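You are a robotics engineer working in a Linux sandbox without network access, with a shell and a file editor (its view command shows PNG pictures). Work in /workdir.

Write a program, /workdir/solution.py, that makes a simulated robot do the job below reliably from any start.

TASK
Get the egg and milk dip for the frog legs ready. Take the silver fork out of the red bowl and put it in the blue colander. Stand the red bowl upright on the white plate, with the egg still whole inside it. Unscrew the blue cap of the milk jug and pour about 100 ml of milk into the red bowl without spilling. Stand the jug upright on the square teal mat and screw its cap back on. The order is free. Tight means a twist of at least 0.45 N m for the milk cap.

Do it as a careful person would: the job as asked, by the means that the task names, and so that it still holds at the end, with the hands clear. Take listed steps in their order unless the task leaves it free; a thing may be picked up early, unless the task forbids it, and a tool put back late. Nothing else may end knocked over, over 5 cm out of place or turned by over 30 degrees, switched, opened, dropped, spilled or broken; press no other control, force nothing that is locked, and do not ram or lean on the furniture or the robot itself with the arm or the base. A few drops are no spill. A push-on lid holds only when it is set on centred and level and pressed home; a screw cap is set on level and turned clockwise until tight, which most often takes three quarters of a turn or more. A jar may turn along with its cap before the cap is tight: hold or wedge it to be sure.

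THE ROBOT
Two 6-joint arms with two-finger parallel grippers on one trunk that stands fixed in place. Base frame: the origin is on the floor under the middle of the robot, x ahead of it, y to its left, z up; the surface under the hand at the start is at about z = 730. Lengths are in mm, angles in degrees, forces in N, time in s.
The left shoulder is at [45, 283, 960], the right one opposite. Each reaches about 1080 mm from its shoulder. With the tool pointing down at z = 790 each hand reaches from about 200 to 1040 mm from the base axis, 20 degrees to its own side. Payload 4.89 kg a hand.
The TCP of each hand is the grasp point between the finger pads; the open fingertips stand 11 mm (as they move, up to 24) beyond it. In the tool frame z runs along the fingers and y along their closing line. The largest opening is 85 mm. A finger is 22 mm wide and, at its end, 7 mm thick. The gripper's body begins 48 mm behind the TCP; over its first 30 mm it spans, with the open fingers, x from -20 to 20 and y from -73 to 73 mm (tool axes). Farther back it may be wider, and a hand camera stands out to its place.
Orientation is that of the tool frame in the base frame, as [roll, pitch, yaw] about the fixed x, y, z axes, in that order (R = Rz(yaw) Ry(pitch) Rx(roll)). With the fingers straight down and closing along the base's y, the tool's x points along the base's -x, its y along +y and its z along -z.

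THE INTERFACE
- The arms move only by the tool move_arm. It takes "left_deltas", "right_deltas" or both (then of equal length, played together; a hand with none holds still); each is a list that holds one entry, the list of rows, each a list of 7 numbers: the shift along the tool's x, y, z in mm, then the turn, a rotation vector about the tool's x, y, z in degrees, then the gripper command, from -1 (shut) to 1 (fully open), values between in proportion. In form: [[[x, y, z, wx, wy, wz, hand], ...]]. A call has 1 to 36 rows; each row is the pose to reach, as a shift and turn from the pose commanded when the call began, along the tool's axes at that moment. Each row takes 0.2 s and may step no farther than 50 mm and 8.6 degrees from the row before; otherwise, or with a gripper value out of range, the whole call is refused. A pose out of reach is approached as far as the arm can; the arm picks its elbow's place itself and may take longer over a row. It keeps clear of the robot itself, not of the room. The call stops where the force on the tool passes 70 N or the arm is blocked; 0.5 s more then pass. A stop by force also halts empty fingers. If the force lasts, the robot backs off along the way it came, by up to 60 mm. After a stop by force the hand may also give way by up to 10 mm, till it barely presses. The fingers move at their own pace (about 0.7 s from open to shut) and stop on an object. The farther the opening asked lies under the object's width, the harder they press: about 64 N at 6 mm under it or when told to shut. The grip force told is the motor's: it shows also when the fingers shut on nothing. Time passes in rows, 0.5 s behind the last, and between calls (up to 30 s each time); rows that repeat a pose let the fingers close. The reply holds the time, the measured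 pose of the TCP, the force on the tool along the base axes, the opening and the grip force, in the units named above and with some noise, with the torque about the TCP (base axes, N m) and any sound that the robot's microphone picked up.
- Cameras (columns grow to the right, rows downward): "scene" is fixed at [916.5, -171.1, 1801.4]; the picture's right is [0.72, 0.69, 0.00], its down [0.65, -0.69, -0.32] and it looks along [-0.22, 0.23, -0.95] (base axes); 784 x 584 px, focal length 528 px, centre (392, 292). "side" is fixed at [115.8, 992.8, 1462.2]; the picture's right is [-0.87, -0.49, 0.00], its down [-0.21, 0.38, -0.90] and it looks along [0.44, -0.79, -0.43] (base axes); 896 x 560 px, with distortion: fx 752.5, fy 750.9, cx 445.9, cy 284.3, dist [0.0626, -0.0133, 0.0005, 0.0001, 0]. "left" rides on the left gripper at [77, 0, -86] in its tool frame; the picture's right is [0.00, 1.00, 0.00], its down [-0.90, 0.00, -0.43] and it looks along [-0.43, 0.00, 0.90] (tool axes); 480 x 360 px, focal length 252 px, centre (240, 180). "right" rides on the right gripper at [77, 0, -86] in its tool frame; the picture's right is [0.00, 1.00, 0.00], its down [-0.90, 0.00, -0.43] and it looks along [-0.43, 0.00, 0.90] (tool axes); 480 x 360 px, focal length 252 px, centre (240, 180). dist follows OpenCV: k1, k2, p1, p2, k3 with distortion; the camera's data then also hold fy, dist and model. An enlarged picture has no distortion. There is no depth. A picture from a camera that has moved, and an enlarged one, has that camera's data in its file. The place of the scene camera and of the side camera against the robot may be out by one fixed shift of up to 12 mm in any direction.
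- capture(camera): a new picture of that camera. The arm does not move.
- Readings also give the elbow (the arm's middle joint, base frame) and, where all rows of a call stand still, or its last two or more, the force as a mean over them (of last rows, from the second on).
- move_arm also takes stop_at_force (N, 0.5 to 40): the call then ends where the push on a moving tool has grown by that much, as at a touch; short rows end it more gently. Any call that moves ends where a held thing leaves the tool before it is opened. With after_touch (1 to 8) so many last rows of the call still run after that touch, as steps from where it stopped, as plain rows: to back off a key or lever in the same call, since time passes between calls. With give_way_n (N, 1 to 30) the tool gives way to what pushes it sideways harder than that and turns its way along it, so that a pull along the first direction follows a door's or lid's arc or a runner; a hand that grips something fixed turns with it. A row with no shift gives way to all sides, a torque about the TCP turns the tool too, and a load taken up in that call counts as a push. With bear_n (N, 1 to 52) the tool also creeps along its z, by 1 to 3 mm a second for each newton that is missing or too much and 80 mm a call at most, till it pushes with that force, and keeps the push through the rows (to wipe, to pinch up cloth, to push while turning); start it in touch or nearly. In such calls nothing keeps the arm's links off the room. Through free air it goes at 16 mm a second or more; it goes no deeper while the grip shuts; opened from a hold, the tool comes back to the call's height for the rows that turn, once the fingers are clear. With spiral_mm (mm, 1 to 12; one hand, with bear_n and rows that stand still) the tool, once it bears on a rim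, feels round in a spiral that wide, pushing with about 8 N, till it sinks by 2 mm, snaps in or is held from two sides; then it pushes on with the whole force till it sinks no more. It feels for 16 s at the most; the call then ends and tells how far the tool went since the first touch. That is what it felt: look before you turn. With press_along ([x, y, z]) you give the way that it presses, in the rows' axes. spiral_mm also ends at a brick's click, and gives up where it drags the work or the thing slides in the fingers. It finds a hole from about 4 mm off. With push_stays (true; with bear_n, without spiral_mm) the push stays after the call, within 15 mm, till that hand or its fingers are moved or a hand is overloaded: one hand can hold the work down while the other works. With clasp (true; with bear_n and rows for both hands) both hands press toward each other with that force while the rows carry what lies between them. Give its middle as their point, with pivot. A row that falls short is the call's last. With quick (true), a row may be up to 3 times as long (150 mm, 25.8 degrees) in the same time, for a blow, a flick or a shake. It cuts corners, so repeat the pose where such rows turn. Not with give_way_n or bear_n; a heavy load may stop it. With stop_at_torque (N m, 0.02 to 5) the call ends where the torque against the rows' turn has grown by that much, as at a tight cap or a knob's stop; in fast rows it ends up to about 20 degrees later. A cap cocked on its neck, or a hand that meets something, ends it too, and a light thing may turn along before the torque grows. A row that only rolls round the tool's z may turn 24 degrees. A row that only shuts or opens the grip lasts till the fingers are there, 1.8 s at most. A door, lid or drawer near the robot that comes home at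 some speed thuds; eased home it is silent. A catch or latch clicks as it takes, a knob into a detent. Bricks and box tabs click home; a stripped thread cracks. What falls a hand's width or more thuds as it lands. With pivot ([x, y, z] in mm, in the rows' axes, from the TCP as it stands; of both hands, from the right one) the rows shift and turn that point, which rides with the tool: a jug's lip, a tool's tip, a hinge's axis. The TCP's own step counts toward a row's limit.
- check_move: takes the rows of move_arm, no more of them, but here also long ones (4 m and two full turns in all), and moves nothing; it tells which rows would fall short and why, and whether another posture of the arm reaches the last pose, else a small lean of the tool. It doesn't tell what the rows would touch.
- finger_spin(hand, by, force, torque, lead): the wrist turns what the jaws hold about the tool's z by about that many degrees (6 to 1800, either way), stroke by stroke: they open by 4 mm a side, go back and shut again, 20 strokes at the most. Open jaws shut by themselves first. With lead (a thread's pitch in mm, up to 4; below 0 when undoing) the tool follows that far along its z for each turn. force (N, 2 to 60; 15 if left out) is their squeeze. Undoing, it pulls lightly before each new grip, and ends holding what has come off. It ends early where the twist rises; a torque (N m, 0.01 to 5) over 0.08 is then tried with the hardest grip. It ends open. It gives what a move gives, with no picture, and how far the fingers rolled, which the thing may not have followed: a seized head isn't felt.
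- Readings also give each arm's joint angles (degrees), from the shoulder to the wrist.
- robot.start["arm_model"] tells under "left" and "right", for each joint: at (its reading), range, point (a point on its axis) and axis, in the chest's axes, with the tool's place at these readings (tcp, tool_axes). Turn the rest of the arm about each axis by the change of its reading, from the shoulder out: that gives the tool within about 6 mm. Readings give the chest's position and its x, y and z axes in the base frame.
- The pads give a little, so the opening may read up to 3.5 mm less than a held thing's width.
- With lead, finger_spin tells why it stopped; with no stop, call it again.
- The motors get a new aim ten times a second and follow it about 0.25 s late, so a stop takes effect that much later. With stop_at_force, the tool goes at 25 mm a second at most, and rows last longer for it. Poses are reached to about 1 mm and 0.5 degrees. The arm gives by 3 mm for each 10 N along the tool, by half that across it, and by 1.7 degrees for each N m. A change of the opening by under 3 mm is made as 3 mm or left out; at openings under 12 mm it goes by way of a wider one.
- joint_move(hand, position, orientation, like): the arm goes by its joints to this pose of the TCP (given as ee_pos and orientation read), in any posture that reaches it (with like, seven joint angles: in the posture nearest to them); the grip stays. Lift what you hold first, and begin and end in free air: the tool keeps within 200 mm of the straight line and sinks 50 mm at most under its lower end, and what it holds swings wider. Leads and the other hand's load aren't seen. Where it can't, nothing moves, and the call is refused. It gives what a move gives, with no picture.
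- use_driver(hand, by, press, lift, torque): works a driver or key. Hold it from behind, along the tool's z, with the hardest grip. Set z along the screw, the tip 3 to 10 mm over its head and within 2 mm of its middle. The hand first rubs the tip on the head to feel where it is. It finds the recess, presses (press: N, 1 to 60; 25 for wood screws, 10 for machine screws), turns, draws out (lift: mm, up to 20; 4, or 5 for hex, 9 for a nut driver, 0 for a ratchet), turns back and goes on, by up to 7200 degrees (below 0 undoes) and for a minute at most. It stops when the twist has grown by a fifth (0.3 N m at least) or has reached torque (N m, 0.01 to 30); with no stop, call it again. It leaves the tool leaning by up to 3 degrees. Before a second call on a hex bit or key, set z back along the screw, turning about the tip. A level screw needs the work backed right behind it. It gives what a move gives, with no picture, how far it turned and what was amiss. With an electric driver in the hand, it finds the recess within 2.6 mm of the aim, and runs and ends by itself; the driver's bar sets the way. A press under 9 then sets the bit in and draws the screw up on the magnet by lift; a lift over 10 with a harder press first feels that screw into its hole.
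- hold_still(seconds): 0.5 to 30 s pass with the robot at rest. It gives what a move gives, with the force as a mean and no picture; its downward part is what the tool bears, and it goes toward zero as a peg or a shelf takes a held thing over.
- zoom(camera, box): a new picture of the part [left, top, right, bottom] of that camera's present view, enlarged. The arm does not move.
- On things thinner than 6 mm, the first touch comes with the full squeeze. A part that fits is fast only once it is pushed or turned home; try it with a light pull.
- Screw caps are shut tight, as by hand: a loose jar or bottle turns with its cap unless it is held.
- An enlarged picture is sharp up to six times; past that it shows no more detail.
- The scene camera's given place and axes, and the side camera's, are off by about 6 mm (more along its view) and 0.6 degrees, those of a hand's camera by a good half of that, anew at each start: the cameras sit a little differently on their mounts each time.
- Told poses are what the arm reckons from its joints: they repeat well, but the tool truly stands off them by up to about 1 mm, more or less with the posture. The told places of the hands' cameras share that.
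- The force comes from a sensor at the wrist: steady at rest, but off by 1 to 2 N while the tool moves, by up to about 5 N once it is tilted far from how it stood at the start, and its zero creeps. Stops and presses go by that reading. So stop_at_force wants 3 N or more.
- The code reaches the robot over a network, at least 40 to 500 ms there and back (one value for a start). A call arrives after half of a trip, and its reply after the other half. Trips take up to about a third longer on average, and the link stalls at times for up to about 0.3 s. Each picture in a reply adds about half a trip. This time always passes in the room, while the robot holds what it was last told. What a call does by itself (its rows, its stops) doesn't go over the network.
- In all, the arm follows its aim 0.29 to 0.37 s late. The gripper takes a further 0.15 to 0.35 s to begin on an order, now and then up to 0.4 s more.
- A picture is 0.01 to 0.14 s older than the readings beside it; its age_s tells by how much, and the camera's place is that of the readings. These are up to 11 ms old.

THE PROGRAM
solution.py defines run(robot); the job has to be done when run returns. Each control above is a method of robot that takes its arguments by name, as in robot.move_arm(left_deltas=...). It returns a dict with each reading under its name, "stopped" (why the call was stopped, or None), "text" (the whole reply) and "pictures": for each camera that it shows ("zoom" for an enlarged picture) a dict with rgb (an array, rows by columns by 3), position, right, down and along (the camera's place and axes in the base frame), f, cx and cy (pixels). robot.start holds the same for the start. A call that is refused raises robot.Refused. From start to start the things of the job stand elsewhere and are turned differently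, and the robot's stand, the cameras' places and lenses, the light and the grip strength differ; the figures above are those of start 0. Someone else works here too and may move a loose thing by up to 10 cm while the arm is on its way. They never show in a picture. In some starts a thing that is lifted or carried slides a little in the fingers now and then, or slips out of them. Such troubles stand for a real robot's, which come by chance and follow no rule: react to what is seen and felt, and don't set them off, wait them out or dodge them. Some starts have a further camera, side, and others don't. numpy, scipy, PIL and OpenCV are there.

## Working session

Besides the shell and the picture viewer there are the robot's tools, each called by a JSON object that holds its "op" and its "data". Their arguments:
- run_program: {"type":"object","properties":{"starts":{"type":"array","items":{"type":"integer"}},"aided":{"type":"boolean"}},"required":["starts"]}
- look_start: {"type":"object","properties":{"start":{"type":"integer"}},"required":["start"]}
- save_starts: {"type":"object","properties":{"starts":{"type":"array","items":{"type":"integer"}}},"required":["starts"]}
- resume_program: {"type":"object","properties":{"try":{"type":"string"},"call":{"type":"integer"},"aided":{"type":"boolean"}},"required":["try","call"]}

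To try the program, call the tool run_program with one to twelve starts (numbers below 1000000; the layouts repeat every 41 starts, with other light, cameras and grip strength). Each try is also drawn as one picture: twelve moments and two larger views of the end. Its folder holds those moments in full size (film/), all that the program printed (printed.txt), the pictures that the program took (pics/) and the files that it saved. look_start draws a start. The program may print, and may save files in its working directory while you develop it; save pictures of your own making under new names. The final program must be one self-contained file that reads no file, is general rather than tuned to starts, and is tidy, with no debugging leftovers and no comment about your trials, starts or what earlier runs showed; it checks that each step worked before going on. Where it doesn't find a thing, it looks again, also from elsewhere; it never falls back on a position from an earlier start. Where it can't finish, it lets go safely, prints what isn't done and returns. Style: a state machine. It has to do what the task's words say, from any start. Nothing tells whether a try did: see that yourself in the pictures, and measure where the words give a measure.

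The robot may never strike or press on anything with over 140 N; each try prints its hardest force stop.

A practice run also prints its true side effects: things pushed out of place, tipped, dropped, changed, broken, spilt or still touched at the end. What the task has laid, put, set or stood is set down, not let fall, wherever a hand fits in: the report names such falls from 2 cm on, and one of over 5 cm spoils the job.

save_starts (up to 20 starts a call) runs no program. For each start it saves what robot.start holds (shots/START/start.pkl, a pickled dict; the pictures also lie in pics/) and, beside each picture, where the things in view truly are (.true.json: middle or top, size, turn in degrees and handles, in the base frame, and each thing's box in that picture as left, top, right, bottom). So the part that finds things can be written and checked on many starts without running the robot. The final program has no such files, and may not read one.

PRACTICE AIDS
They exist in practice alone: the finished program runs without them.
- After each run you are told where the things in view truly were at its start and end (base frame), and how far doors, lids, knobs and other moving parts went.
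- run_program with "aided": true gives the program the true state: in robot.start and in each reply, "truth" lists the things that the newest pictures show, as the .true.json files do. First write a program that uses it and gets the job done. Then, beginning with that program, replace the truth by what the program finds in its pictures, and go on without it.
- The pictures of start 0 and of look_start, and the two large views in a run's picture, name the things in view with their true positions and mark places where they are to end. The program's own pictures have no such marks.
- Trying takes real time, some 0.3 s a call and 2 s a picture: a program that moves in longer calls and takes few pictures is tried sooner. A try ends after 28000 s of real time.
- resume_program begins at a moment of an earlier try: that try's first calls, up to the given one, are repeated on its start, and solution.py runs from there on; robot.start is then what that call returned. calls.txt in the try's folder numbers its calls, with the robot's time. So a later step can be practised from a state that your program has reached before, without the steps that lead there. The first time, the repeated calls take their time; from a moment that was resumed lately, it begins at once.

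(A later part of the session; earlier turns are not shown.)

```bash
cd /workdir/dev; cat src/50_arm.py src/60_cell.py
```

```text
# ---------------------------------------------------------------- the arms

CAMERA = Pose(np.array([77.0, 0.0, -86.0]), turn([0, 1, 0], -25.46) @ turn(UP, 90))
JOINT_RANGE = np.array([(-170, 170), (-95, 112), (12, 164), (-66, 273), (15, 165), (-175, 175)])
CRUISE = 1090.0
WIDE_OPEN = 85.0


class Trouble(Exception):
    """A step went wrong; looking again and retrying may mend it."""


class Blocked(Trouble):
    """An arm didn't get where it was sent; another pose may do."""


def posture(side, pose):
    """Joint angles, and balls (x, y, z, radius) from the elbow to the fingers; None where the pose is out of reach."""
    x, y, z = pose.R.T
    shoulder, hand = np.array([60.0, 420.0 * side, 960.0]), pose.p - 242 * z
    if apart(hand, shoulder) < 170:
        return None
    swing = bearing(hand - shoulder) + side * math.degrees(math.asin(134 / apart(hand, shoulder)))
    ahead, inward = heading(swing), -side * heading(swing + 90)
    lean = math.atan2(-z @ ahead, -z[2])
    link = math.cos(lean) * ahead - math.sin(lean) * UP
    wrist = hand - 100 * link - 134 * inward
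    out, high = (wrist - shoulder) @ ahead, wrist[2] - shoulder[2]
    cosine = (out ** 2 + high ** 2 - 425 ** 2 - 392 ** 2) / (2 * 425 * 392)
    if abs(cosine) > 1:
        return None
    bend = math.acos(cosine)
    lift = math.atan2(out, high) - math.atan2(392 * math.sin(bend), 425 + 392 * cosine)
    roll = -side * math.atan2(x @ np.cross(link, z), -x @ link)
    joints = np.array([-side * swing, *np.degrees([lift, bend, lift + bend - lean, math.acos(np.clip(z @ inward, -1, 1)), roll])])
    elbow = shoulder + 425 * (math.sin(lift) * ahead + math.cos(lift) * UP)
    parts = [(shoulder + 138 * inward, elbow + 138 * inward, 60, 7), (elbow, wrist, 52, 8), (wrist, wrist + 190 * inward, 48, 5),
             (hand - 100 * link, hand + 20 * link, 48, 4), (hand - 20 * z, pose.p - 100 * z, 44, 5),
             (pose.p - 60 * z - 45 * y, pose.p - 60 * z + 45 * y, 26, 3), (pose @ CAMERA.p, pose @ CAMERA.p - 15 * z, 28, 2),
             (pose.p - 20 * z, pose.p, 22, 2)]
    return joints, np.concatenate([np.column_stack([np.linspace(a, b, n), np.full(n, r)]) for a, b, r, n in parts])


def between(balls, others):
    """The narrowest gap between two sets of balls."""
    return np.min(np.linalg.norm(balls[:, None, :3] - others[:, :3], axis=2) - balls[:, 3:] - others[:, 3])


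def beside(balls, foot, radius, height):
    """The narrowest gap between the balls and an upright cylinder."""
    gaps = np.array([np.linalg.norm(balls[:, :2] - foot[:2], axis=1) - radius, balls[:, 2] - foot[2] - height])
    return np.min(np.linalg.norm(np.maximum(gaps, 0), axis=0) + np.minimum(gaps.max(0), 0) - balls[:, 3])


def aimed(target, yaw, pitch, distance):
    """The tool pose from which the camera sees the target clear of the fingers, along that bearing and pitch."""
    sight = tool(yaw, pitch)
    R = sight @ turn([0, 1, 0], 8.0)
    return Pose(target - distance * sight[:, 2] - R @ CAMERA.p, R)


def line(start, goal, spin=0.0, bulge=0.0):
    """The way between two poses as a function of 0..1; it may spin further about the tool's z, and bulge forward."""
    return lambda t: start.toward(goal, t).moved([4 * bulge * t * (1 - t), 0, 0]) @ Pose(np.zeros(3), turn(UP, spin * t))


def through(poses):
    """The way through these poses, straight from each to the next."""
    def way(t):
        leg = min(int(t * (len(poses) - 1)), len(poses) - 2)
        return poses[leg].toward(poses[leg + 1], t * (len(poses) - 1) - leg)
    return way


def steps(way, count=13):
    return [way(t) for t in np.linspace(0, 1, count)]


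class Link:
    """The robot's controls, keeping the newest readings."""

    def __init__(self, robot):
        self.robot = robot
        self.readings = dict(robot.start)

    def call(self, control, **arguments):
        try:
            reply = getattr(self.robot, control)(**arguments)
        except self.robot.Refused as refusal:
            raise Blocked(f"{control} was refused: {refusal}") from refusal
        self.readings.update(reply)
        return reply

    def wait(self, seconds):
        self.call("hold_still", seconds=seconds)


class Camera:
    """A camera; mount is its true place relative to the told one."""

    def __init__(self, link, name):
        self.link, self.name = link, name
        self.mount = SAME
        self.whole = self.look()

    def placed(self, told):
        return told @ self.mount

    def view(self, picture):
        view = View(picture)
        view.pose = self.placed(view.pose)
        return view

    def look(self):
        return self.view(self.link.call("capture", camera=self.name)["pictures"][self.name])

    def zoom(self, point, radius):
        """An enlarged picture of what lies within radius of the point."""
        size = np.array([self.whole.width, self.whole.height])
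        half = size / 2 * np.clip(2 * radius * self.whole.scale(point) / size[1], 1 / 6, 1)
        middle = np.clip(self.whole.project(point), half, size - half)
        box = np.round([*(middle - half), *(middle + half)]).astype(int).tolist()
        return self.view(self.link.call("zoom", camera=self.name, box=box)["pictures"]["zoom"])


class Arm(Camera):
    """An arm with its gripper and its camera; side is 1 on the left and -1 on the right."""

    def __init__(self, link, name, side):
        super().__init__(link, name)
        self.side = side
        self.opening = self.width
        self.load = None
        self.load_width = 0.0
        self.grasp = self.taken_from = SAME

    @property
    def pose(self):
        readings = self.link.readings
        return Pose(np.array(readings[self.name + "_ee_pos"], float),
                    Rotation.from_euler("xyz", readings[self.name + "_orientation"], degrees=True).as_matrix())

    @property
    def width(self):
        return self.link.readings[self.name + "_grip_width"]

    @property
    def rest(self):
        return Pose(np.array([360.0, 520.0 * self.side, 1170.0]), tool(30.0 * self.side))

    def facing(self, point):
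        """The bearing along which the arm reaches that point with a straight wrist."""
        out = point[:2] - [60.0, 420.0 * self.side]
        return bearing(out) + self.side * math.degrees(math.asin(134 / max(np.linalg.norm(out), 200)))

    def placed(self, told):
        return Pose(self.pose.p, told.R @ CAMERA.R.T) @ CAMERA @ self.mount

    def zoom(self, point, radius):
        self.whole.pose = self.pose @ CAMERA @ self.mount
        return super().zoom(point, radius)

    def play(self, poses, **options):
        """One call through these poses; tells why it stopped, if it did."""
        here = self.pose.inverse()
        moves = [here @ pose for pose in poses]
        hand = float(np.clip(2 * self.opening / WIDE_OPEN - 1, -1, 1))
        rows = [[*move.p.tolist(), *Rotation.from_matrix(move.R).as_rotvec(degrees=True).tolist(), hand] for move in moves]
        stopped = self.link.call("move_arm", **{self.name + "_deltas": [rows]}, **options)["stopped"]
        if self.load is not None and not self.holds():
            raise Trouble(f"the {self.load.name} slipped out of the fingers")
        return stopped

    def follow(self, way, speed=200.0):
        """Moves along a way, easing in and out, at up to speed mm/s and a sixth as many degrees a second."""
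        marks, poses = np.linspace(0, 1, 41), steps(way, 41)
        gaps = np.array([a.gap(b) for a, b in zip(poses, poses[1:])])
        effort = np.append(0, np.cumsum(np.maximum(gaps[:, 0], 6 * gaps[:, 1]) / (0.2 * speed) + 1e-9))
        calls = math.ceil(effort[-1] / 30)
        rows = math.ceil(effort[-1] / calls) + 3
        progress = np.cumsum(np.minimum(np.minimum(np.arange(rows) + 1, rows - np.arange(rows)), 4))
        for call in range(calls):
            shares = np.interp((call + progress / progress[-1]) / calls * effort[-1], effort, marks)
            stopped = self.play([way(share) for share in (*shares, shares[-1])])
            if stopped:
                raise Blocked(f"the {self.name} arm was stopped: {stopped}")
        distance, angle = self.pose.gap(way(1.0))
        if distance > 8 or angle > 4:
            raise Blocked(f"the {self.name} arm fell short by {distance:.0f} mm and {angle:.0f} degrees")

    def go(self, goal, speed=200.0):
        self.follow(line(self.pose, goal), speed)

    def feel(self, goal, force, step=3.0):
        """Moves slowly toward the goal till something pushes back; tells how far short of it that was."""
        rows = int(np.clip(self.pose.gap(goal)[0] / step, 2, 36))
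        stopped = self.play(steps(line(self.pose, goal), rows + 1)[1:], stop_at_force=force)
        return self.pose.gap(goal)[0] if stopped else 0.0

    def reach(self, goal, opening):
        """Brings the fingers, that far open, round what they are to take, gently over the last stretch."""
        self.opening = opening
        self.go(goal.back(55.0), 100.0)
        if self.feel(goal, 5.0, 4.0) > 4:
            raise Trouble("the fingers met something on their way in")

    def grip(self, opening):
        self.opening = opening
        self.play([self.pose] * 3)

    def take(self, shape, place, width):
        """Shuts on the thing at that place, which is to be that wide between the fingers."""
        self.grip(0.0)
        if abs(self.width - width) > 2 + 0.1 * width:
            raise Trouble(f"the fingers shut to {self.width:.0f} mm and missed the {shape.name}")
        self.load, self.load_width = shape, self.width
        self.grasp, self.taken_from = self.pose.inverse() @ place, place

    def holds(self):
        return self.load is not None and self.width > 0.7 * self.load_width - 1

    @property
    def place(self):
        """The load's pose."""
        return self.pose @ self.grasp

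    def putting(self, place):
        """The tool pose that brings the load to that place."""
        return place @ self.grasp.inverse()

    def regard(self, camera, shape):
        """Looks with that camera how the load sits in the fingers, in case it has slid."""
        place = self.place
        seen = fit(camera.zoom(place.p + shape.top * UP, 1.5 * shape.radius), shape, place.p, reach=15.0)
        if seen.score > 0.4:
            self.grasp = self.pose.inverse() @ Pose(seen.foot, place.R)

    def lower(self, place, force):
        """Sets the load down at that place by touch; tells how much higher than expected it came to rest."""
        self.go(self.putting(place.moved(28 * UP)), 80.0)
        if not self.feel(self.putting(place.moved(-22 * UP)), force, 2.0):
            raise Trouble(f"nothing is to be felt under the {self.load.name}")
        return self.place.p[2] - place.p[2]

    def wriggle(self):
        """Feels round in a small spiral till the load sinks off the rim that it bears on."""
        self.play([self.pose] * 3, bear_n=6.0, spiral_mm=4.0)

    def spin(self, **options):
        """Turns what is between the jaws stroke by stroke; tells why that ended and how far the fingers rolled."""
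        reply = self.link.call("finger_spin", hand=self.name, **options)
        self.opening = self.width
        return reply["stopped"] or "no stop", abs(reply["fingers rolled"])

    def let_go(self, opening):
        self.load = None
        self.grip(opening)

    def leave(self, opening, distance=75.0):
        """Lets go and draws straight back."""
        self.let_go(opening)
        self.go(self.pose.back(distance), 100.0)

    def balls(self, pose):
        """The arm with its load as balls, in that pose."""
        found = posture(self.side, pose)
        balls = found[1] if found else np.append(pose.p, 100.0)[None]
        if self.load is None:
            return balls
        points = (pose @ self.grasp) @ self.load.points[::len(self.load.points) // 150 + 1]
        return np.vstack([balls, np.column_stack([points, np.zeros(len(points))])])

    def slack(self, poses):
        """The least that any joint has left to its limit on a way through these poses, in degrees."""
        postures = [posture(self.side, pose) for pose in poses]
        if any(found is None for found in postures):
            return -math.inf
        joints = np.array([found[0] for found in postures])
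        if np.abs(np.diff(joints, axis=0)).max(initial=0) > 150:
            return -math.inf
        return np.minimum(joints - JOINT_RANGE[:, 0], JOINT_RANGE[:, 1] - joints).min()

    def route(self, goal, height=CRUISE):
        """Three ways that suit the joints: up to that height, across, and down to the goal."""
        start, end = self.raised(self.pose, height), self.raised(goal, height)
        spins = (0.0,) if self.load in (BOWL, JUG) else (0.0, 360.0, -360.0)
        ways = [line(start, end, spin, bulge) for spin in spins for bulge in (0.0, 80.0, 160.0)]
        across = next((way for way in ways if self.slack(steps(way)) > 2), ways[0])
        return line(self.pose, start), across, line(end, goal)

    def travel(self, goal, speed=230.0, height=CRUISE):
        if max(self.pose.gap(goal)) < 3:
            return
        if self.load is None:
            self.opening = WIDE_OPEN
        for way in self.route(goal, height):
            if max(way(0.0).gap(way(0.5))) > 0.5:
                self.follow(way, speed)

    def raised(self, pose, height):
        """The pose at about that height or above, drawn in toward the shoulder as far as the reach demands."""
        if pose.p[2] > height - 25:
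            return pose
        high = Pose(at_height(pose.p, height), pose.R)
        inward = unit([60.0 - pose.p[0], 420.0 * self.side - pose.p[1], 0.0])
        return next((high.moved(d * inward) for d in range(0, 100, 10) if self.slack([high.moved(d * inward)]) > 0), high)


# ---------------------------------------------------------------- the table and what stands on it

MAT_TOP = TABLE + 4
PLATE_WELL = TABLE + 6
HEIGHTS = {BOWL: (TABLE, TABLE + 50, TABLE + 100, TABLE + 150), COLANDER: (TABLE,), PLATE: (TABLE,), MAT: (TABLE,),
           CAP: (TABLE, MAT_TOP + 4), MOUTH: (TABLE, MAT_TOP), LOOSE_CAP: (TABLE, TABLE + 10)}
SURE = {BOWL: 0.5, COLANDER: 0.5, PLATE: 0.45, MAT: 0.3, CAP: 0.5, MOUTH: 0.55, LOOSE_CAP: 0.5}
ROBOT_PARTS = ((np.zeros(3), 100.0, 2000.0), (np.array([-3000.0, 0.0, 0.0]), 3180.0, 830.0))


class Cell:
    """Keeps track of where things stand, and picks poses and viewpoints that leave the arms room."""

    def __init__(self, robot):
        self.link = Link(robot)
        self.left, self.right = Arm(self.link, "left", 1), Arm(self.link, "right", -1)
        self.scene = Camera(self.link, "scene")
        self.at = {}
        self.blocked = 0

    def room(self, arm, poses, near=(), meanwhile=()):
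        """The arm's narrowest gap in these poses, but for the things it is to come near; a joint's degree counts as 3 mm."""
        slack = arm.slack(poses)
        if slack < 0:
            return slack
        other = self.left if arm is self.right else self.right
        balls = np.vstack([arm.balls(pose) for pose in poses])
        things = [(at_height(foot, 0), max(shape.radius, 60), foot[2] + shape.top)
                  for shape, foot in self.at.items() if shape not in near]
        return min(3 * slack, *(beside(balls, *cylinder) for cylinder in (*ROBOT_PARTS, *things)),
                   *(between(balls, other.balls(pose)) for pose in (other.pose, *meanwhile)))

    def room_to(self, arm, goal, near=(), meanwhile=()):
        """The room at that goal, provided that the joints allow the route there."""
        room = self.room(arm, [goal], near, meanwhile)
        return room if room < 0 or arm.slack([pose for way in arm.route(goal) for pose in steps(way)]) > -1 else -1.0

    def roomiest(self, options, room, enough=35.0):
        """The first option that leaves enough room, or else the one that leaves most; a later one after each blocked try."""
        usable = []
        for option in options:
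            gap = min(room(option), enough)
            if gap > 5:
                usable.append((gap, option))
            if sum(gap == enough for gap, _ in usable) > self.blocked:
                break
        if not usable:
            raise Trouble("no pose leaves the arm room")
        return sorted(usable, key=lambda entry: -entry[0])[min(self.blocked, len(usable) - 1)][1]

    def vantage(self, arm, point, distance, pitch=80.0, aside=0.0):
        yaw = arm.facing(point) + aside
        options = (aimed(point, yaw + swing, pitch - drop, distance) for drop in (0, 10, 20, 30) for swing in swings(25, 75))
        return self.roomiest(options, lambda pose: self.room_to(arm, pose))

    def glance(self, camera, shape, within=25.0):
        """The thing's place as the camera sees it now near its last one, which is then updated; or None."""
        foot = self.at[shape]
        seen = find(camera.zoom(foot + shape.top * UP, 1.15 * shape.radius + within), shape, HEIGHTS[shape], foot, within)
        if seen.score < SURE[shape]:
            return None
        self.at[shape] = seen.foot
        return seen.foot

    def still_there(self, camera, shape):
        """The thing's place by a last look before the fingers go in."""
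        before = self.at[shape]
        foot = self.glance(camera, shape, 20.0)
        if foot is None or apart(foot, before) > 12:
            raise Trouble(f"the {shape.name} is no longer where it was")
        return foot

    def was_moved(self, shape):
        """Whether the scene camera shows the thing away from its last place, which is then updated."""
        foot = self.at[shape]
        now = self.glance(self.scene, shape, 130.0)
        if now is None or apart(now, foot) < 15:
            self.at[shape] = foot
        return self.at[shape] is not foot

    def sweep(self, arm):
        """Pictures of the whole table: from the scene camera, then from the hand in several places."""
        arm.travel(arm.rest)
        yield self.scene.look()
        for x, y in ((450, 250), (450, -150), (750, -150), (750, 250)):
            arm.travel(self.vantage(arm, np.array([x, y * arm.side, TABLE + 100]), 450.0, 65.0))
            yield arm.look()

    def search(self, arm, shape):
        for view in self.sweep(arm):
            seen = find(view, shape, HEIGHTS[shape])
            if seen.score > SURE[shape]:
                self.at[shape] = seen.foot
                return
        raise Trouble(f"the {shape.name} is nowhere to be seen")

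    def locate(self, arm, shape, pitch=80.0):
        """Where the thing stands now, seen from near by with that hand's camera, which stays there."""
        for aside in (0.0, 0.0, 50.0, -50.0):
            if shape not in self.at:
                self.search(arm, shape)
            guess = self.at[shape]
            arm.travel(self.vantage(arm, guess + shape.top * UP, 180.0 + 1.4 * shape.radius, pitch, aside))
            foot = self.glance(arm, shape, 35.0)
            if foot is not None and apart(foot, guess) < 35:
                return foot
            seen = find(arm.look(), shape, HEIGHTS[shape], guess)
            if seen.score > SURE[shape]:
                self.at[shape] = seen.foot
            elif aside:
                self.search(arm, shape)
        raise Trouble(f"the {shape.name} can't be made out")

    def align(self, arm, shape):
        """Finds how the hand's camera really sits on its mount by looking at one thing from four sides."""
        top = self.locate(arm, shape) + shape.top * UP
        views, points = [], []
        for aside, distance in ((-100.0, 300.0), (-35.0, 420.0), (35.0, 300.0), (100.0, 420.0)):
            arm.travel(self.vantage(arm, top, distance, 75.0, aside))
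            view = arm.zoom(top, 1.5 * shape.radius)
            seen = find(view, shape, HEIGHTS[shape], top, 25.0)
            if seen.score > 0.6:
                views.append(view)
                points.append(fit(view, shape, seen.foot, seen.yaw).foot + shape.top * UP)
        mount, point, misfit = calibrate(views, points, top[2]) if len(views) > 2 else (SAME, top, math.inf)
        if misfit > 2.5:
            raise Trouble(f"the views of the {shape.name} don't agree")
        arm.mount = arm.mount @ mount
        self.at[shape] = point - shape.top * UP
```

```bash
cd /workdir/dev; cat src/70_job.py
```

```text
# ---------------------------------------------------------------- the job

MILK = 100.0
LIP = np.array([-18.0, 0.0, 248.0])
WAIT_TILT, FIRST_TILT, LAST_TILT = 60.0, 84.0, 112.0
JUG_CARRY = 860.0
CAP_GRIP, CAP_WIDTH, CAP_LOOSE = 257.5, 42.8, 3.5
HELD_CAP = Pose(CAP_GRIP * UP, tool(0.0))
HAND_OVER = Pose(np.array([520.0, -15.0, 1200.0]), tool(90.0, 0.0, 90.0))
CAP_TORQUE = 0.75
THREAD_PITCH = 3.5
TRIES = 5


def millilitres(level):
    """How much milk the bowl holds round the egg at that level."""
    return float(np.interp(level, (0, 13, 20.2, 45), (0, 22, 82, 330)))


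def rim_grip(bowl, side, roll):
    """The tool on the bowl's rim at that bearing, leaning as the wall does."""
    return Pose(bowl + 64.5 * heading(side) + 64 * UP, tool(side + 180, 83.0, roll))


def fork_grip(fork, roll):
    return (fork @ Pose(np.zeros(3), tool(180.0, 65.0, roll))).back(9.0)


def cap_grip(jug, yaw, pitch=90.0):
    R = tool(yaw, pitch)
    return Pose(jug + (CAP_GRIP - 21) * UP + (90 - pitch) / 10 * UP - 21 * R[:, 2], R)


def handle_grip(jug):
    """The tool on the handle's bar of a jug in that pose."""
    return jug @ Pose(HANDLE, tool(180.0, 40.0)).back(5.0)


def pouring(bowl, yaw, tilt):
    """The jug tipped toward that bearing with its lip over the bowl, as low as it clears the rim and the table."""
    R = slanted(np.zeros(3), yaw + 180, tilt).R
    offset = -20 * heading(yaw)
    points = (JUG.points - LIP) @ R.T + offset
    floor = np.interp(np.linalg.norm(points[:, :2], axis=1), (75, 115), (bowl[2] + BOWL.top + 18, TABLE + 60))
    return Pose(at_height(bowl + offset, np.max(floor - points[:, 2])) - R @ LIP, R)


def carried(jug):
    """That pose of the jug at the height where it passes over the other things."""
    return jug.moved((JUG_CARRY - (jug @ JUG.points)[:, 2].min()) * UP)


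class State(Enum):
    PLAN = auto()
    SURVEY = auto()
    TAKE_BOWL = auto()
    STAND_BOWL = auto()
    TAKE_FORK = auto()
    LAY_FORK = auto()
    TAKE_JUG = auto()
    STAND_JUG = auto()
    HOLD_JUG = auto()
    UNSCREW = auto()
    POUR = auto()
    RETURN_JUG = auto()
    SCREW_ON = auto()
    FETCH_CAP = auto()
    TURN_CAP = auto()
    REVIEW = auto()
    RECOVER = auto()
    GIVE_UP = auto()
    DONE = auto()


class Goal(Enum):
    BOWL = "the bowl on the plate"
    FORK = "the fork in the colander"
    JUG = "the jug on the mat"
    MILK = "the milk in the bowl"
    CAP = "the cap tight again"


class Job(Cell):
    """The state machine: each state is the method of its name and returns the next state."""

    def __init__(self, robot):
        super().__init__(robot)
        self.done = set()
        self.surveyed = False
        self.jug_top = CAP
        self.setbacks, self.blocks = Counter(), Counter()

    def run(self):
        state = State.PLAN
        while state is not State.DONE:
            self.blocked = self.blocks[state]
            try:
                state = getattr(self, state.name.lower())()
            except Trouble as trouble:
                print(f"{state.name}: {trouble}")
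                self.blocks[state] += isinstance(trouble, Blocked)
                self.setbacks[state] += 1
                state = State.RECOVER if self.setbacks[state] < TRIES else State.GIVE_UP
        missing = [goal.value for goal in Goal if goal not in self.done]
        print("Not done: " + ", ".join(missing) if missing else "The dip is ready.")

    def plan(self):
        """Picks the next step from what is done and what the hands hold."""
        left, right, done = self.left.load, self.right.load, self.done
        if not self.surveyed:
            return State.SURVEY
        if Goal.BOWL not in done:
            return State.STAND_BOWL if right is BOWL else State.TAKE_BOWL
        if Goal.FORK not in done:
            return State.LAY_FORK if FORK in (left, right) else State.TAKE_FORK
        if Goal.JUG not in done and self.jug_top is CAP and right is not JUG:
            return State.STAND_JUG if left is JUG else State.TAKE_JUG
        if Goal.CAP in done:
            return State.REVIEW
        if Goal.JUG in done and self.jug_top is MOUTH and left is not CAP:
            return State.FETCH_CAP
        if right is not JUG:
            return State.HOLD_JUG
        if self.jug_top is CAP:
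            return State.UNSCREW
        if Goal.MILK not in done:
            return State.POUR
        return State.SCREW_ON if Goal.JUG in done else State.RETURN_JUG

    def survey(self):
        for arm in (self.left, self.right):
            arm.travel(arm.rest)
        view = self.scene.look()
        for shape in (BOWL, COLANDER, PLATE, MAT, CAP):
            seen = find(view, shape, HEIGHTS[shape])
            if seen.score > SURE[shape]:
                self.at[shape] = seen.foot
        shifts = []
        for arm, shape in ((self.left, MAT), (self.right, PLATE)):
            self.align(arm, shape)
            arm.travel(arm.rest)
            foot = self.at[shape]
            seemed = self.glance(self.scene, shape, 60.0)
            shifts += [] if seemed is None else [foot - seemed]
            self.at[shape] = foot
        if shifts:
            self.scene.mount = self.scene.mount.moved(np.mean(shifts, axis=0) @ view.pose.R)
            self.scene.whole = self.scene.look()
        self.surveyed = True
        return State.PLAN

    # ------------------------------------------------------------ the bowl

    def take_bowl(self):
        arm = self.right
        self.left.travel(self.left.rest)
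        bowl = self.locate(arm, BOWL)
        fork = fork_in_bowl(arm.zoom(bowl + 60 * UP, 100.0), bowl)
        sides = [arm.facing(bowl) + 180 + swing for swing in swings(20, 180)]
        options = [(side, roll) for side in sides for roll in (90.0, -90.0)
                   if fork is None or abs(wrap(side - bearing(fork.p - bowl))) > 55]
        grip = self.roomiest(options, lambda option: self.room(
            arm, [rim_grip(bowl, *option), rim_grip(bowl + 80 * UP, *option)], (BOWL, PLATE)))
        arm.travel(rim_grip(bowl, *grip).back(78.0))
        bowl = self.still_there(arm, BOWL)
        arm.reach(rim_grip(bowl, *grip), 38.0)
        arm.take(BOWL, Pose(bowl, np.eye(3)), 6.0)
        del self.at[BOWL]
        arm.go(arm.pose.moved(88 * UP), 60.0)
        return State.STAND_BOWL

    def stand_bowl(self):
        arm, watcher = self.right, self.left
        if PLATE not in self.at:
            self.search(watcher, PLATE)
        self.was_moved(PLATE)
        hover = at_height(self.at[PLATE], PLATE_WELL + 55)
        poses = (arm.putting(slanted(hover, arm.place.yaw + swing)) for swing in swings(20, 160))
        arm.travel(self.roomiest(poses, lambda pose: self.room(arm, steps(line(arm.pose, pose), 5), (PLATE, COLANDER))),
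                   110.0, arm.pose.p[2])
        plate = self.locate(watcher, PLATE, 50.0)
        if apart(plate, hover) > 25:
            watcher.travel(watcher.rest)
            raise Trouble("the plate has been moved")
        arm.regard(watcher, BOWL)
        short = arm.lower(Pose(at_height(plate, PLATE_WELL), arm.place.R), 4.0)
        if short > 9:
            raise Trouble(f"the bowl came to rest {short:.0f} mm above the plate's well")
        self.at[BOWL] = arm.place.p
        arm.leave(32.0)
        bowl = self.glance(watcher, BOWL)
        if bowl is None or apart(bowl, plate) > 10 or abs(bowl[2] - PLATE_WELL) > 6:
            raise Trouble("the bowl doesn't stand in the middle of the plate")
        self.done.add(Goal.BOWL)
        watcher.travel(watcher.rest)
        return State.PLAN

    # ------------------------------------------------------------ the fork

    def take_fork(self):
        self.locate(self.right, COLANDER)
        bowl = self.locate(self.right, BOWL, 88.0)
        view = self.right.zoom(bowl + 60 * UP, 100.0)
        if egg_in_bowl(view, bowl) is None:
            print("The egg isn't to be seen in the bowl.")
        fork = fork_in_bowl(view, bowl)
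        if fork is None:
            raise Trouble("the fork isn't to be seen in the bowl")
        fork = fork @ SAME.moved([20.0, 0.0, 0.0])
        arm = self.right
        roll = self.roomiest((0.0, 180.0), lambda roll: self.room(arm, [fork_grip(fork, roll)], (BOWL, PLATE)))
        arm.travel(fork_grip(fork, roll).back(70.0))
        fork = fork.moved(at_height(self.still_there(arm, BOWL) - bowl, 0))
        arm.reach(fork_grip(fork, roll), 38.0)
        arm.take(FORK, fork, 14.0)
        arm.go(arm.pose.moved(120 * UP), 80.0)
        return State.LAY_FORK

    def lay_fork(self):
        arm = self.right
        self.was_moved(COLANDER)
        colander = self.at[COLANDER]
        poses = (arm.putting(slanted(colander + 68 * heading(side) + 57 * UP, side, tilt))
                 for tilt in (11.0, 5.0) for side in 195 + swings(15, 165))
        pose = self.roomiest(poses, lambda pose: self.room(arm, [pose.back(110.0), pose], (COLANDER,)), 15.0)
        arm.travel(pose.back(110.0), 150.0)
        if self.was_moved(COLANDER):
            raise Trouble("the colander has been moved")
        arm.go(pose.back(45.0), 100.0)
        if arm.feel(pose, 5.5) > 30:
            raise Trouble("the fork met something above the colander's bottom")
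        arm.leave(30.0)
        colander = self.locate(arm, COLANDER)
        if fork_in_colander(arm.zoom(colander + 35 * UP, 110.0), colander) is None:
            raise Trouble("the fork isn't to be seen in the colander")
        self.done.add(Goal.FORK)
        arm.travel(arm.rest)
        return State.PLAN

    # ------------------------------------------------------------ the jug

    def find_jug(self):
        """The standing jug's pose with x toward its handle, by the left hand's camera."""
        for pitch in (80.0, 65.0, 50.0):
            foot = self.locate(self.left, self.jug_top, pitch)
            yaw = handle_bearing(self.left.zoom(foot + 170 * UP, 110.0), foot)
            if yaw is not None:
                return slanted(foot, yaw)
        raise Trouble("the jug's handle can't be made out")

    def jug_places(self):
        """The poses of the jug on the mat that leave the right hand most room at the handle."""
        arm, mat = self.right, at_height(self.at[MAT], MAT_TOP)
        places = [slanted(mat, arm.facing(mat) + 180 + swing) for swing in swings(15, 75)]
        rooms = [self.room(arm, [handle_grip(place).back(70.0), handle_grip(place)], (MAT,)) for place in places]
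        return [place for place, room in zip(places, rooms) if room >= min(30.0, max(rooms) - 5)]

    def mat_under(self, jug):
        """Where the mat lies, seen past the jug with the left hand's camera."""
        self.left.travel(self.vantage(self.left, jug + 70 * UP, 420.0, 50.0))
        mat = self.glance(self.left, MAT, 110.0)
        if mat is None or apart(jug, mat) > 30:
            raise Trouble("the mat isn't under the jug")
        return mat

    def check_jug_on_mat(self):
        if apart(self.mat_under(self.at[self.jug_top]), self.locate(self.left, self.jug_top)) > 12:
            raise Trouble("the jug doesn't stand on the middle of the mat")
        self.done.add(Goal.JUG)

    def take_jug(self):
        arm = self.left
        self.right.travel(self.right.rest)
        jug = self.find_jug()
        options = [(arm.facing(jug.p) + swing, pitch) for pitch in (70.0, 60.0, 50.0) for swing in swings(20, 60)]
        grip = self.roomiest(options, lambda option: self.room(
            arm, [cap_grip(jug.p, *option), cap_grip(jug.p + 60 * UP, *option)], (CAP,)), 15.0)
        arm.travel(cap_grip(jug.p, *grip).back(85.0))
        jug = Pose(self.still_there(arm, CAP), jug.R)
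        arm.reach(cap_grip(jug.p, *grip), 70.0)
        arm.take(JUG, jug, CAP_WIDTH)
        del self.at[CAP]
        arm.go(arm.pose.moved(60 * UP), 60.0)
        return State.STAND_JUG

    def stand_jug(self):
        arm = self.left
        if MAT not in self.at:
            self.search(self.right, MAT)
        self.was_moved(MAT)
        start = arm.place

        def route(place, rise, aside):
            goal = Pose(at_height(place.p, TABLE + rise), place.R)
            first = Pose(at_height(start.p, TABLE + rise), start.R)
            via = first.toward(goal, 0.5).moved(aside * np.cross(UP, heading(bearing(goal.p - first.p))))
            return [arm.putting(pose) for pose in (first, via, goal)]

        places = self.jug_places()
        routes = (route(place, rise, aside) for rise in (60.0, 130.0) for place in places for aside in swings(50, 150))
        way = self.roomiest(routes, lambda way: self.room(arm, steps(through(way), 15)), 12.0)
        arm.go(way[0], 80.0)
        arm.follow(through(way), 110.0)
        if self.was_moved(MAT):
            raise Trouble("the mat has been moved")
        self.set_jug_down(arm, 70.0)
        self.check_jug_on_mat()
        return State.PLAN

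    def set_jug_down(self, arm, opening):
        short = arm.lower(slanted(at_height(self.at[MAT], MAT_TOP), arm.place.yaw), 3.0)
        if short > 25:
            raise Trouble(f"the jug came to rest {short:.0f} mm above the mat")
        self.at[self.jug_top] = at_height(arm.place.p, MAT_TOP)
        arm.leave(opening)

    def hold_jug(self):
        arm = self.right
        jug = self.find_jug()
        grip = handle_grip(jug)
        if self.room(arm, steps(line(arm.pose, grip.back(70.0)), 7) + [grip], (self.jug_top,)) < 5:
            if self.jug_top is CAP:
                self.done.discard(Goal.JUG)
            raise Trouble("the jug's handle is out of the right hand's reach")
        arm.go(grip.back(70.0))
        jug = Pose(self.still_there(self.left, self.jug_top), jug.R)
        arm.reach(handle_grip(jug), 47.0)
        arm.take(JUG, jug, 15.7)
        return State.PLAN

    def over_cap(self, jug):
        """The left hand's grip on the cap from straight above."""
        arm = self.left
        grips = (cap_grip(jug, arm.facing(jug) + swing) for swing in swings(30, 90))
        return self.roomiest(grips, lambda grip: self.room(arm, [grip.back(85.0)], (CAP, MOUTH)))

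    def unscrew(self):
        arm = self.left
        grip = self.over_cap(self.locate(arm, CAP))
        arm.travel(grip.back(85.0))
        jug = self.still_there(arm, CAP)
        arm.reach(Pose(jug + CAP_GRIP * UP, grip.R), 62.0)
        stop, _ = arm.spin(by=-720.0, force=50.0, lead=-THREAD_PITCH)
        if "come off" not in stop:
            raise Trouble(f"the cap didn't come off: {stop}")
        arm.take(CAP, arm.pose @ HELD_CAP, CAP_WIDTH)
        self.at[MOUTH], self.jug_top = self.at.pop(CAP), MOUTH
        arm.go(arm.pose.back(60.0), 50.0)
        self.locate(arm, MOUTH, 88.0)
        return State.PLAN

    def carry_jug(self, goal):
        """Brings the open jug by its handle to that pose, over the other things."""
        arm = self.right
        start = arm.place
        arm.go(arm.putting(carried(start)), 80.0)
        arm.follow(lambda t: arm.putting(carried(start.toward(goal, t))), 110.0)

    def regard_jug(self):
        """Looks with the left hand's camera how the jug hangs in the right hand."""
        arm = self.right
        arm.grasp = arm.pose.inverse() @ jug_in_fingers(self.left.look(), arm.place)

    def pour(self):
        arm, watcher = self.right, self.left
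        watcher.travel(watcher.rest)
        self.was_moved(BOWL)
        bowl = self.at[BOWL]
        self.at.pop(MOUTH, None)
        self.done.discard(Goal.JUG)

        def tipping(yaw):
            return [arm.putting(pouring(bowl, yaw, tilt)) for tilt in (WAIT_TILT, FIRST_TILT, 95.0, LAST_TILT)]

        yaws = [yaw for yaw in arm.facing(bowl) + swings(10, 90) if -10 < yaw < 100]
        yaw = self.roomiest(yaws, lambda yaw: self.room(arm, tipping(yaw), (BOWL, PLATE, MAT)))
        self.carry_jug(pouring(bowl, yaw, WAIT_TILT))
        posts = (aimed(bowl + 40 * UP, yaw - 90 + swing, pitch, distance)
                 for distance in (400.0, 480.0) for pitch in (48.0, 56.0) for swing in swings(15, 60))
        watcher.travel(self.roomiest(posts, lambda post: self.room_to(watcher, post, meanwhile=(*tipping(yaw), arm.pose))))
        if self.glance(watcher, BOWL, 110.0) is None or apart(self.at[BOWL], bowl) > 25:
            raise Trouble("the bowl isn't under the jug")
        bowl = self.still_there(watcher, BOWL)
        self.tip(bowl, yaw, WAIT_TILT, 90.0)
        self.regard_jug()
        try:
            self.dose(bowl, yaw)
        finally:
            if arm.holds():
                self.tip(bowl, yaw, WAIT_TILT, 90.0)
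        self.done.add(Goal.MILK)
        watcher.travel(watcher.rest)
        return State.PLAN

    def tip(self, bowl, yaw, tilt, speed):
        arm = self.right
        now = math.degrees(math.acos(arm.place.R[2, 2]))
        off = arm.place.p - pouring(bowl, yaw, now).p
        arm.follow(lambda t: arm.putting(pouring(bowl, yaw, now + t * (tilt - now)).moved((1 - t) * off)), speed)

    def dose(self, bowl, yaw):
        """Tips the jug bit by bit while the left camera gauges the milk; tips it back for each exact reading."""
        def gauge():
            view = self.left.zoom(bowl + 40 * UP, 90.0)
            seen = fit(view, BOWL, bowl, reach=6.0)
            if seen.score < 0.3 or apart(seen.foot, bowl) > 12:
                raise Trouble("the bowl is no longer under the jug")
            return millilitres(milk_level(view, bowl)), self.link.readings["time"]

        tilt = FIRST_TILT
        volume, then = gauge()
        while volume < MILK - 10:
            self.tip(bowl, yaw, tilt, 60.0)
            flow = 0.0
            while volume + 1.5 * flow < MILK - 3:
                if flow < 5:
                    tilt += 0.4 if volume else 0.8
                    if tilt > LAST_TILT:
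                        raise Trouble(f"the jug gave only {volume:.0f} ml")
                    self.right.play([self.right.putting(pouring(bowl, yaw, tilt))])
                else:
                    self.link.wait(0.5)
                before, earlier = volume, then
                volume, then = gauge()
                flow = (volume - before) / (then - earlier)
            self.tip(bowl, yaw, tilt - 10, 120.0)
            self.link.wait(4.0)
            volume, then = gauge()
            tilt -= 0.4
        print(f"Poured about {volume:.0f} ml.")

    def return_jug(self):
        arm = self.right
        self.left.travel(self.left.rest)
        self.at.pop(MOUTH, None)
        self.was_moved(MAT)
        place = self.jug_places()[0]
        self.carry_jug(place)
        arm.go(arm.putting(place.moved(45 * UP)), 80.0)
        self.mat_under(place.p)
        self.regard_jug()
        self.set_jug_down(arm, 47.0)
        self.check_jug_on_mat()
        return State.PLAN

    def screw_on(self):
        arm = self.left
        if arm.load is not CAP:
            raise Trouble("the cap isn't in the hand")
        seat = at_height(self.locate(arm, MOUTH, 88.0), MAT_TOP + CAP_LOOSE)
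        arm.travel(self.over_cap(seat).back(85.0))
        arm.regard(arm, CAP)
        if arm.lower(Pose(seat, arm.place.R), 5.0) > 4:
            arm.wriggle()
        if arm.place.p[2] > seat[2] + 4:
            raise Trouble("the cap didn't go over the jug's neck")
        arm.let_go(55.0)
        self.at[CAP], self.jug_top = self.at.pop(MOUTH), CAP
        arm.go(Pose(seat + CAP_GRIP * UP, arm.pose.R), 50.0)
        stop, rolled = arm.spin(by=900.0, force=40.0, lead=THREAD_PITCH, torque=CAP_TORQUE)
        arm.leave(65.0)
        if "torque asked for" not in stop or rolled < 120:
            raise Trouble(f"the cap didn't run down its thread: {rolled:.0f} degrees, {stop}")
        self.right.leave(47.0)
        if self.locate(arm, CAP)[2] > MAT_TOP + 2:
            raise Trouble("the cap stands too high")
        self.done.add(Goal.CAP)
        return State.PLAN

    # ------------------------------------------------------------ a cap that has slipped

    def over_loose_cap(self, arm):
        """Brings that hand over the fallen cap; tells the grip on it."""
        cap = self.locate(arm, LOOSE_CAP)
        grips = (Pose(cap + 24 * UP, tool(arm.facing(cap) + swing)) for swing in swings(30, 150))
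        grip = self.roomiest(grips, lambda grip: self.room_to(arm, grip, (LOOSE_CAP, MAT, PLATE)), 20.0)
        arm.travel(grip.back(70.0))
        return Pose(self.still_there(arm, LOOSE_CAP) + 24 * UP, grip.R)

    def take_loose_cap(self, arm, grip):
        arm.reach(grip, 58.0)
        arm.take(CAP, grip @ HELD_CAP, CAP_WIDTH)
        del self.at[LOOSE_CAP]
        arm.go(grip.back(70.0), 80.0)

    def fetch_cap(self):
        """Looks for the cap on the jug, then on the table; there the shut fingertips feel which side is up."""
        arm, jug = self.left, self.at[MOUTH]
        if self.right.load is JUG:
            self.right.leave(47.0)
        self.right.travel(self.right.rest)
        arm.travel(self.vantage(arm, jug + CAP.top * UP, 210.0))
        if find(arm.look(), CAP, HEIGHTS[CAP], jug, 10.0).score > SURE[CAP]:
            self.at[CAP], self.jug_top = self.at.pop(MOUTH), CAP
            return State.PLAN
        grip = self.over_loose_cap(arm)
        arm.grip(0.0)
        arm.go(grip.back(35.0), 100.0)
        closed_side_up = arm.feel(grip.back(5.0), 4.0, 2.0)
        arm.go(grip.back(70.0), 100.0)
        if not closed_side_up:
            arm.travel(arm.rest)
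            return State.TURN_CAP
        self.take_loose_cap(arm, grip)
        return State.PLAN

    def turn_cap(self):
        """The right hand takes the overturned cap and holds its closed side out to the left hand."""
        left, right = self.left, self.right
        self.take_loose_cap(right, self.over_loose_cap(right))
        right.travel(HAND_OVER)
        grip = right.pose @ Pose(31 * UP, turn([1, 1, 0], 180.0))
        left.travel(grip.back(90.0))
        left.reach(grip, 62.0)
        left.take(CAP, grip @ HELD_CAP, CAP_WIDTH)
        right.leave(62.0)
        right.travel(right.rest)
        left.travel(left.rest)
        return State.PLAN

    # ------------------------------------------------------------ the end, and setbacks

    def review(self):
        """With the hands clear, looks whether the bowl and the jug still stand where they belong."""
        for arm in (self.left, self.right):
            arm.travel(arm.rest)
        for goal, shapes in ((Goal.BOWL, (BOWL, PLATE)), (Goal.JUG, (CAP, MAT))):
            for shape in shapes:
                self.was_moved(shape)
            if apart(*(self.at[shape] for shape in shapes)) > 25:
                self.done.discard(goal)
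                raise Trouble(f"no longer true: {goal.value}")
        return State.DONE

    def recover(self):
        """Frees and withdraws the empty hands."""
        for arm in (self.left, self.right):
            if not arm.holds():
                arm.let_go(max(arm.width + 15, 40.0))
                if arm.pose.p[2] < CRUISE - 40:
                    arm.go(arm.pose.back(50.0), 80.0)
                arm.travel(arm.rest)
        return State.PLAN

    def give_up(self):
        """Puts back what the hands hold where they took it, and clears them away."""
        for arm in (self.right, self.left):
            with suppress(Trouble):
                if arm.holds():
                    if max(arm.place.gap(arm.taken_from)) > 10:
                        arm.travel(arm.putting(arm.taken_from.moved(40 * UP)), 110.0)
                    arm.lower(arm.taken_from, 4.0)
                arm.let_go(arm.width + 20)
                arm.go(arm.pose.back(50.0), 80.0)
            with suppress(Trouble):
                arm.travel(arm.rest)
        return State.DONE


def run(robot):
    Job(robot).run()
```

```bash
cd /workdir/dev; cat t38.py; cat dbg.py; cat dry.py; cat build.py; ls /workdir /workdir/*/ | head -100
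```

```text
from sol import *
L=Arm.__new__(Arm); R=Arm.__new__(Arm); L.side=1; R.side=-1; L.load=R.load=None
for x in (450,520,600):
  for yaw in (70,90,110):
    for roll in (0,90,180,-90):
      H=Pose(np.array([x,-15.,1200.]),tool(yaw,0.0,roll))
      for ax in ([1,1,0],[1,-1,0]):
        g=H@Pose(31*UP,turn(ax,180.))
        sR=max(R.slack(steps(line(R.rest,H,s),25)) for s in (0,))
        sL=max(L.slack(steps(line(L.rest,g.back(90),s),25)+[g]) for s in (0,))
        if min(sR,sL)>10: print(x,yaw,roll,ax,round(sR),round(sL),posture(-1,H)[0].round(),posture(1,g)[0].round(),round(min((posture(-1,H)[1][:,2]-posture(-1,H)[1][:,3]).min(),(posture(1,g)[1][:,2]-posture(1,g)[1][:,3]).min())),np.sort((posture(1,g)[1][7:,2]-posture(1,g)[1][7:,3]))[0].round(),np.sort((posture(-1,H)[1][7:,2]-posture(-1,H)[1][7:,3]))[0].round())


# ---- practice-only logging
_call = Link.call
_log = open("log.txt", "w")
_n = [0]
def _logged(self, control, **a):
    import inspect
    names = [f.function for f in inspect.stack()[1:7]]
    try:
        r = _call(self, control, **a)
    except Trouble as t:
        _log.write(f"REFUSED {control} {t}\n"); _log.flush(); raise
    _n[0] += 1
    h = "left" if ("left_deltas" in a or a.get("hand") == "left") else "right" if ("right_deltas" in a or a.get("hand") == "right") else None
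    s = f"{_n[0]} t{self.readings.get('time')} {control} {a.get('camera','')} {'<'.join(names)}"
    if h:
        s += f" {h} p{np.round(r[h+'_ee_pos']).astype(int).tolist()} w{r[h+'_grip_width']} g{r[h+'_gripper_force']} F{r[h+'_ft_force']} M{r[h+'_moment']}"
    if r.get("stopped"): s += f" STOP {r['stopped']}"
    for k in r:
        if "sound" in k or "rolled" in k or "heard" in k: s += f" {k}={r[k]}"
    for ln in r.get("text", "").split("\n"):
        if ln and not ln.startswith(("time", "left", "right", "chest", "stopped")) and control not in ("zoom", "capture"): s += " || " + ln
    _log.write(s + "\n"); _log.flush()
    return r
Link.call = _logged
_view = Camera.view
def _viewed(self, picture):
    v = _view(self, picture)
    import pickle
    pickle.dump((dict(picture), v.pose.p, v.pose.R), open(f"v{_n[0]:03d}.pkl", "wb"))
    return v
Camera.view = _viewed
_level = milk_level
_jobs = []
_init = Job.__init__
def _init2(self, robot):
    _init(self, robot); _jobs.append(self)
Job.__init__ = _init2
def milk_level(view, bowl):
    l = _level(view, bowl)
    j = _jobs[0]
    _log_extra.append(f"{j.link.readings['time']:.1f} tilt {math.degrees(math.acos(j.right.place.R[2, 2])):.1f} level {l:.1f}")
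    open("milk.txt", "w").write("\n".join(_log_extra) + "\n")
    return l
_log_extra = []

_glance = Cell.glance
_seen = open("seen.txt", "w")
def _glance2(self, camera, shape, within=25.0):
    before = self.at[shape]
    r = _glance(self, camera, shape, within)
    _seen.write(f"{_n[0]} {camera.name} {shape.name} {before.round(1).tolist()} -> {None if r is None else r.round(1).tolist()} {'' if r is None or apart(r, before) < 12 else 'MOVED %.0f' % apart(r, before)}\n"); _seen.flush()
    return r
Cell.glance = _glance2
_jif = jug_in_fingers
def jug_in_fingers(view, jug):
    import pickle
    pickle.dump((jug.p, jug.R), open(f"jug{_n[0]:03d}.pkl", "wb"))
    r = _jif(view, jug)
    _seen.write(f"{_n[0]} jug in fingers {np.round(r.gap(jug), 1)} {np.round((jug.inverse() @ r).p, 1)}\n"); _seen.flush()
    return r
"""kinematic dry run with perception stubbed by truth"""
import sys, time, sol
from sol import *
from common import load, truth
class Refused(Exception): pass
class Fake:
    Refused=Refused
    def __init__(s,S):
        s.start={k:v for k,v in S.items() if k!='pictures'}; s.P=S['pictures']; s.r=dict(s.start); s.n=0; s.job=None; s.worst={}; s.t=0
    def pose(s,h): return Pose(np.array(s.r[h+'_ee_pos'],float),Rotation.from_euler('xyz',s.r[h+'_orientation'],degrees=True).as_matrix())
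    def rep(s,**k): s.n+=1; s.t+=0.8; s.r['time']=s.t; return {**s.r,'stopped':None,**k}
    def capture(s,camera): return s.rep(pictures={camera:s.P[camera]})
    def zoom(s,camera,box): return s.rep(pictures={'zoom':s.P[camera]})
    def hold_still(s,seconds): s.t+=seconds; return s.rep()
    def finger_spin(s,hand,by,**k): return s.rep(**{'stopped':'come off' if by<0 else 'torque asked for','fingers rolled':250})
    def move_arm(s,left_deltas=None,right_deltas=None,stop_at_force=None):
        h='left' if left_deltas else 'right'; rows=(left_deltas or right_deltas)[0]; assert len(rows)<=36,len(rows)
        P0=s.pose(h); last=P0; j=s.job; arm=getattr(j,h); oth=j.left if h=='right' else j.right
        if stop_at_force and arm.load in (BOWL,JUG,CAP): rows=rows[:-11]
        for r in rows:
            P=P0@Pose(np.array(r[:3]),Rotation.from_rotvec(r[3:6],degrees=True).as_matrix()); d,a=last.gap(P); assert d<=50 and a<=8.6,(d,a)
            sl=arm.slack([last,P]); last=P; B=arm.balls(P); O=oth.balls(oth.pose)
            g={'slack':sl,'arms':between(B[:-2] if arm.load is None else arm.balls(P)[:34],O[:34]) if s.state in('UNSCREW','SCREW_ON') else between(B,O)}
            for n,(f,rad,top) in s.clutter.items(): g[n]=beside(B,np.array([*f,0.]),rad,top)
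            for k,v in g.items():
                if v<s.worst.get(k,(1e9,))[0]: s.worst[k]=(round(max(v,-999)),s.state,h)
        s.t+=0.2*len(rows)
        s.r[h+'_ee_pos']=P.p.tolist(); s.r[h+'_orientation']=Rotation.from_matrix(P.R).as_euler('xyz',degrees=True).tolist()
        w=(r[6]+1)*42.5; s.r[h+'_grip_width']=w if w>1 else s.want[h]
        return s.rep(stopped='touch' if stop_at_force and arm.load in (BOWL,JUG,CAP) else None)
def dry(S,W,handle=-111,fork=85,verbose=False):
    f=Fake(S); f.want={}; f.state=''; o=W['jug']-[856,282,730]; o=o[:2]
    f.clutter={'towel':(o+[837,527],75,1050),'whisk':(o+[715,584],35,975),'timer':(o+[510,450],30,780),'crate':(o+[1170,60],200,965),'stove':(o+[810,-275],215,818)}
    class J(Job):
        def glance(s,cam,shape,within=25):
            s.link.call('capture',camera='scene')
            s.at[shape]=W[{BOWL:'bowl',PLATE:'plate',MAT:'mat',COLANDER:'col',CAP:'jug',MOUTH:'jug'}[shape]].copy(); return s.at[shape]
    def find_(view,shape,*a,**k): return Sighting(W[{BOWL:'bowl',PLATE:'plate',MAT:'mat',COLANDER:'col',CAP:'jug',MOUTH:'jug'}[shape]].copy(),0,1)
    sol.find=find_; sol.fit=lambda v,sh,foot,*a,**k:Sighting(foot,0,1); sol.calibrate=lambda v,p,z:(SAME,p[0],0)
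    W['h']=handle; W['f']=fork; sol.jug_in_fingers=lambda v,j:j; sol.handle_bearing=lambda v,ft:W['h']
    sol.fork_in_bowl=lambda v,b:slanted(b+67*heading(W['f'])+79*UP,W['f'],34); sol.egg_in_bowl=lambda v,b:b; sol.fork_in_colander=lambda v,c:SAME
    sol.milk_level=lambda v,b:(W.__setitem__('m',max(W.get('m',0),np.degrees(np.arccos(j.right.place.R[2,2]))-92)*1) or W['m']*3)
    j=J(f); f.job=j
    for arm in (j.left,j.right):
        def take(shape,place,width,arm=arm): f.want[arm.name]=width; Arm.take(arm,shape,place,width)
        def let_go(o,arm=arm):
            if arm.load is BOWL: W['bowl']=arm.place.p; W['f']+=arm.place.yaw
            if arm.load is JUG: W['jug']=at_height(arm.place.p,734); W['h']=arm.place.yaw
            Arm.let_go(arm,o)
        arm.take=take; arm.let_go=let_go
    for st in State:
        if st is not State.DONE:
            def wrapd(m=getattr(j,st.name.lower()),n=st.name):
                f.state=n; return m()
            setattr(j,st.name.lower(),wrapd)
    sol.print=lambda *a:print('     ',*a) if not a[0].startswith(('   t','Poured','The dip')) else None
    j.run(); return f
def world(s):
    T=truth(s); g=lambda n,z:at_height(T[n]['centre'],z)
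    return dict(bowl=g('red bowl',823),plate=g('dinner plate',730),mat=g('silicone trivet',730),col=g('colander',730),jug=g('milk jug',730))
if __name__=='__main__':
    for s in map(int,sys.argv[1:]) if len(sys.argv)>1 else range(41):
        t0=time.time(); f=dry(load(s),world(s)); print(s,f.n,round(f.t),{k:v for k,v in f.worst.items() if v[0]<(10 if k!='slack' else 0)},round(time.time()-t0))
import glob,sys
src=''.join(open(f).read() for f in sorted(glob.glob('/workdir/dev/src/*.py')))
open('/workdir/dev/sol.py','w').write(src)
if len(sys.argv)>1:
    extra=''.join(open(f).read() for f in sys.argv[1:] if f!='final')
    open('/workdir/solution.py','w').write(src+extra)
/workdir:
dev
pics
runs
shots
solution.py
start0
v

/workdir/dev/:
build.py
common.py
d2.py
d3.py
dbg.py
dry.py
e1.py
e2.py
e3.py
e4.py
e5.py
e6.py
e7.py
lg
lib0.py
rs.py
sh
sh.py
sol.py
src
t1.py
t10.py
t11.py
t12.py
t13.py
t14.py
t15.py
t16.py
t2.py
t3.py
t30.py
t31.py
t32.py
t33.py
t34.py
t35.py
t36.py
t37.py
t38.py
t4.py
t5.py
t6.py
t7.py
t8.py
t9.py
tA.py
weigh.py
x1.py

/workdir/pics/:

/workdir/runs/:
004_start0
005_start0
006_start0
007_start0
008_start0
009_start0
010_start0
011_start0
011_start1
011_start123
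011_start2
011_start3
011_start4
011_start41
011_start5
011_start6
011_start7
011_start82
011_start9
012_start0
012_start5
012_start9
013_start0
013_start3
013_start5
013_start9
014_start0
014_start9
015_start0
015_start9
016_start9
017_start9
018_start9
019_start0
019_start9
020_start1
020_start2
```

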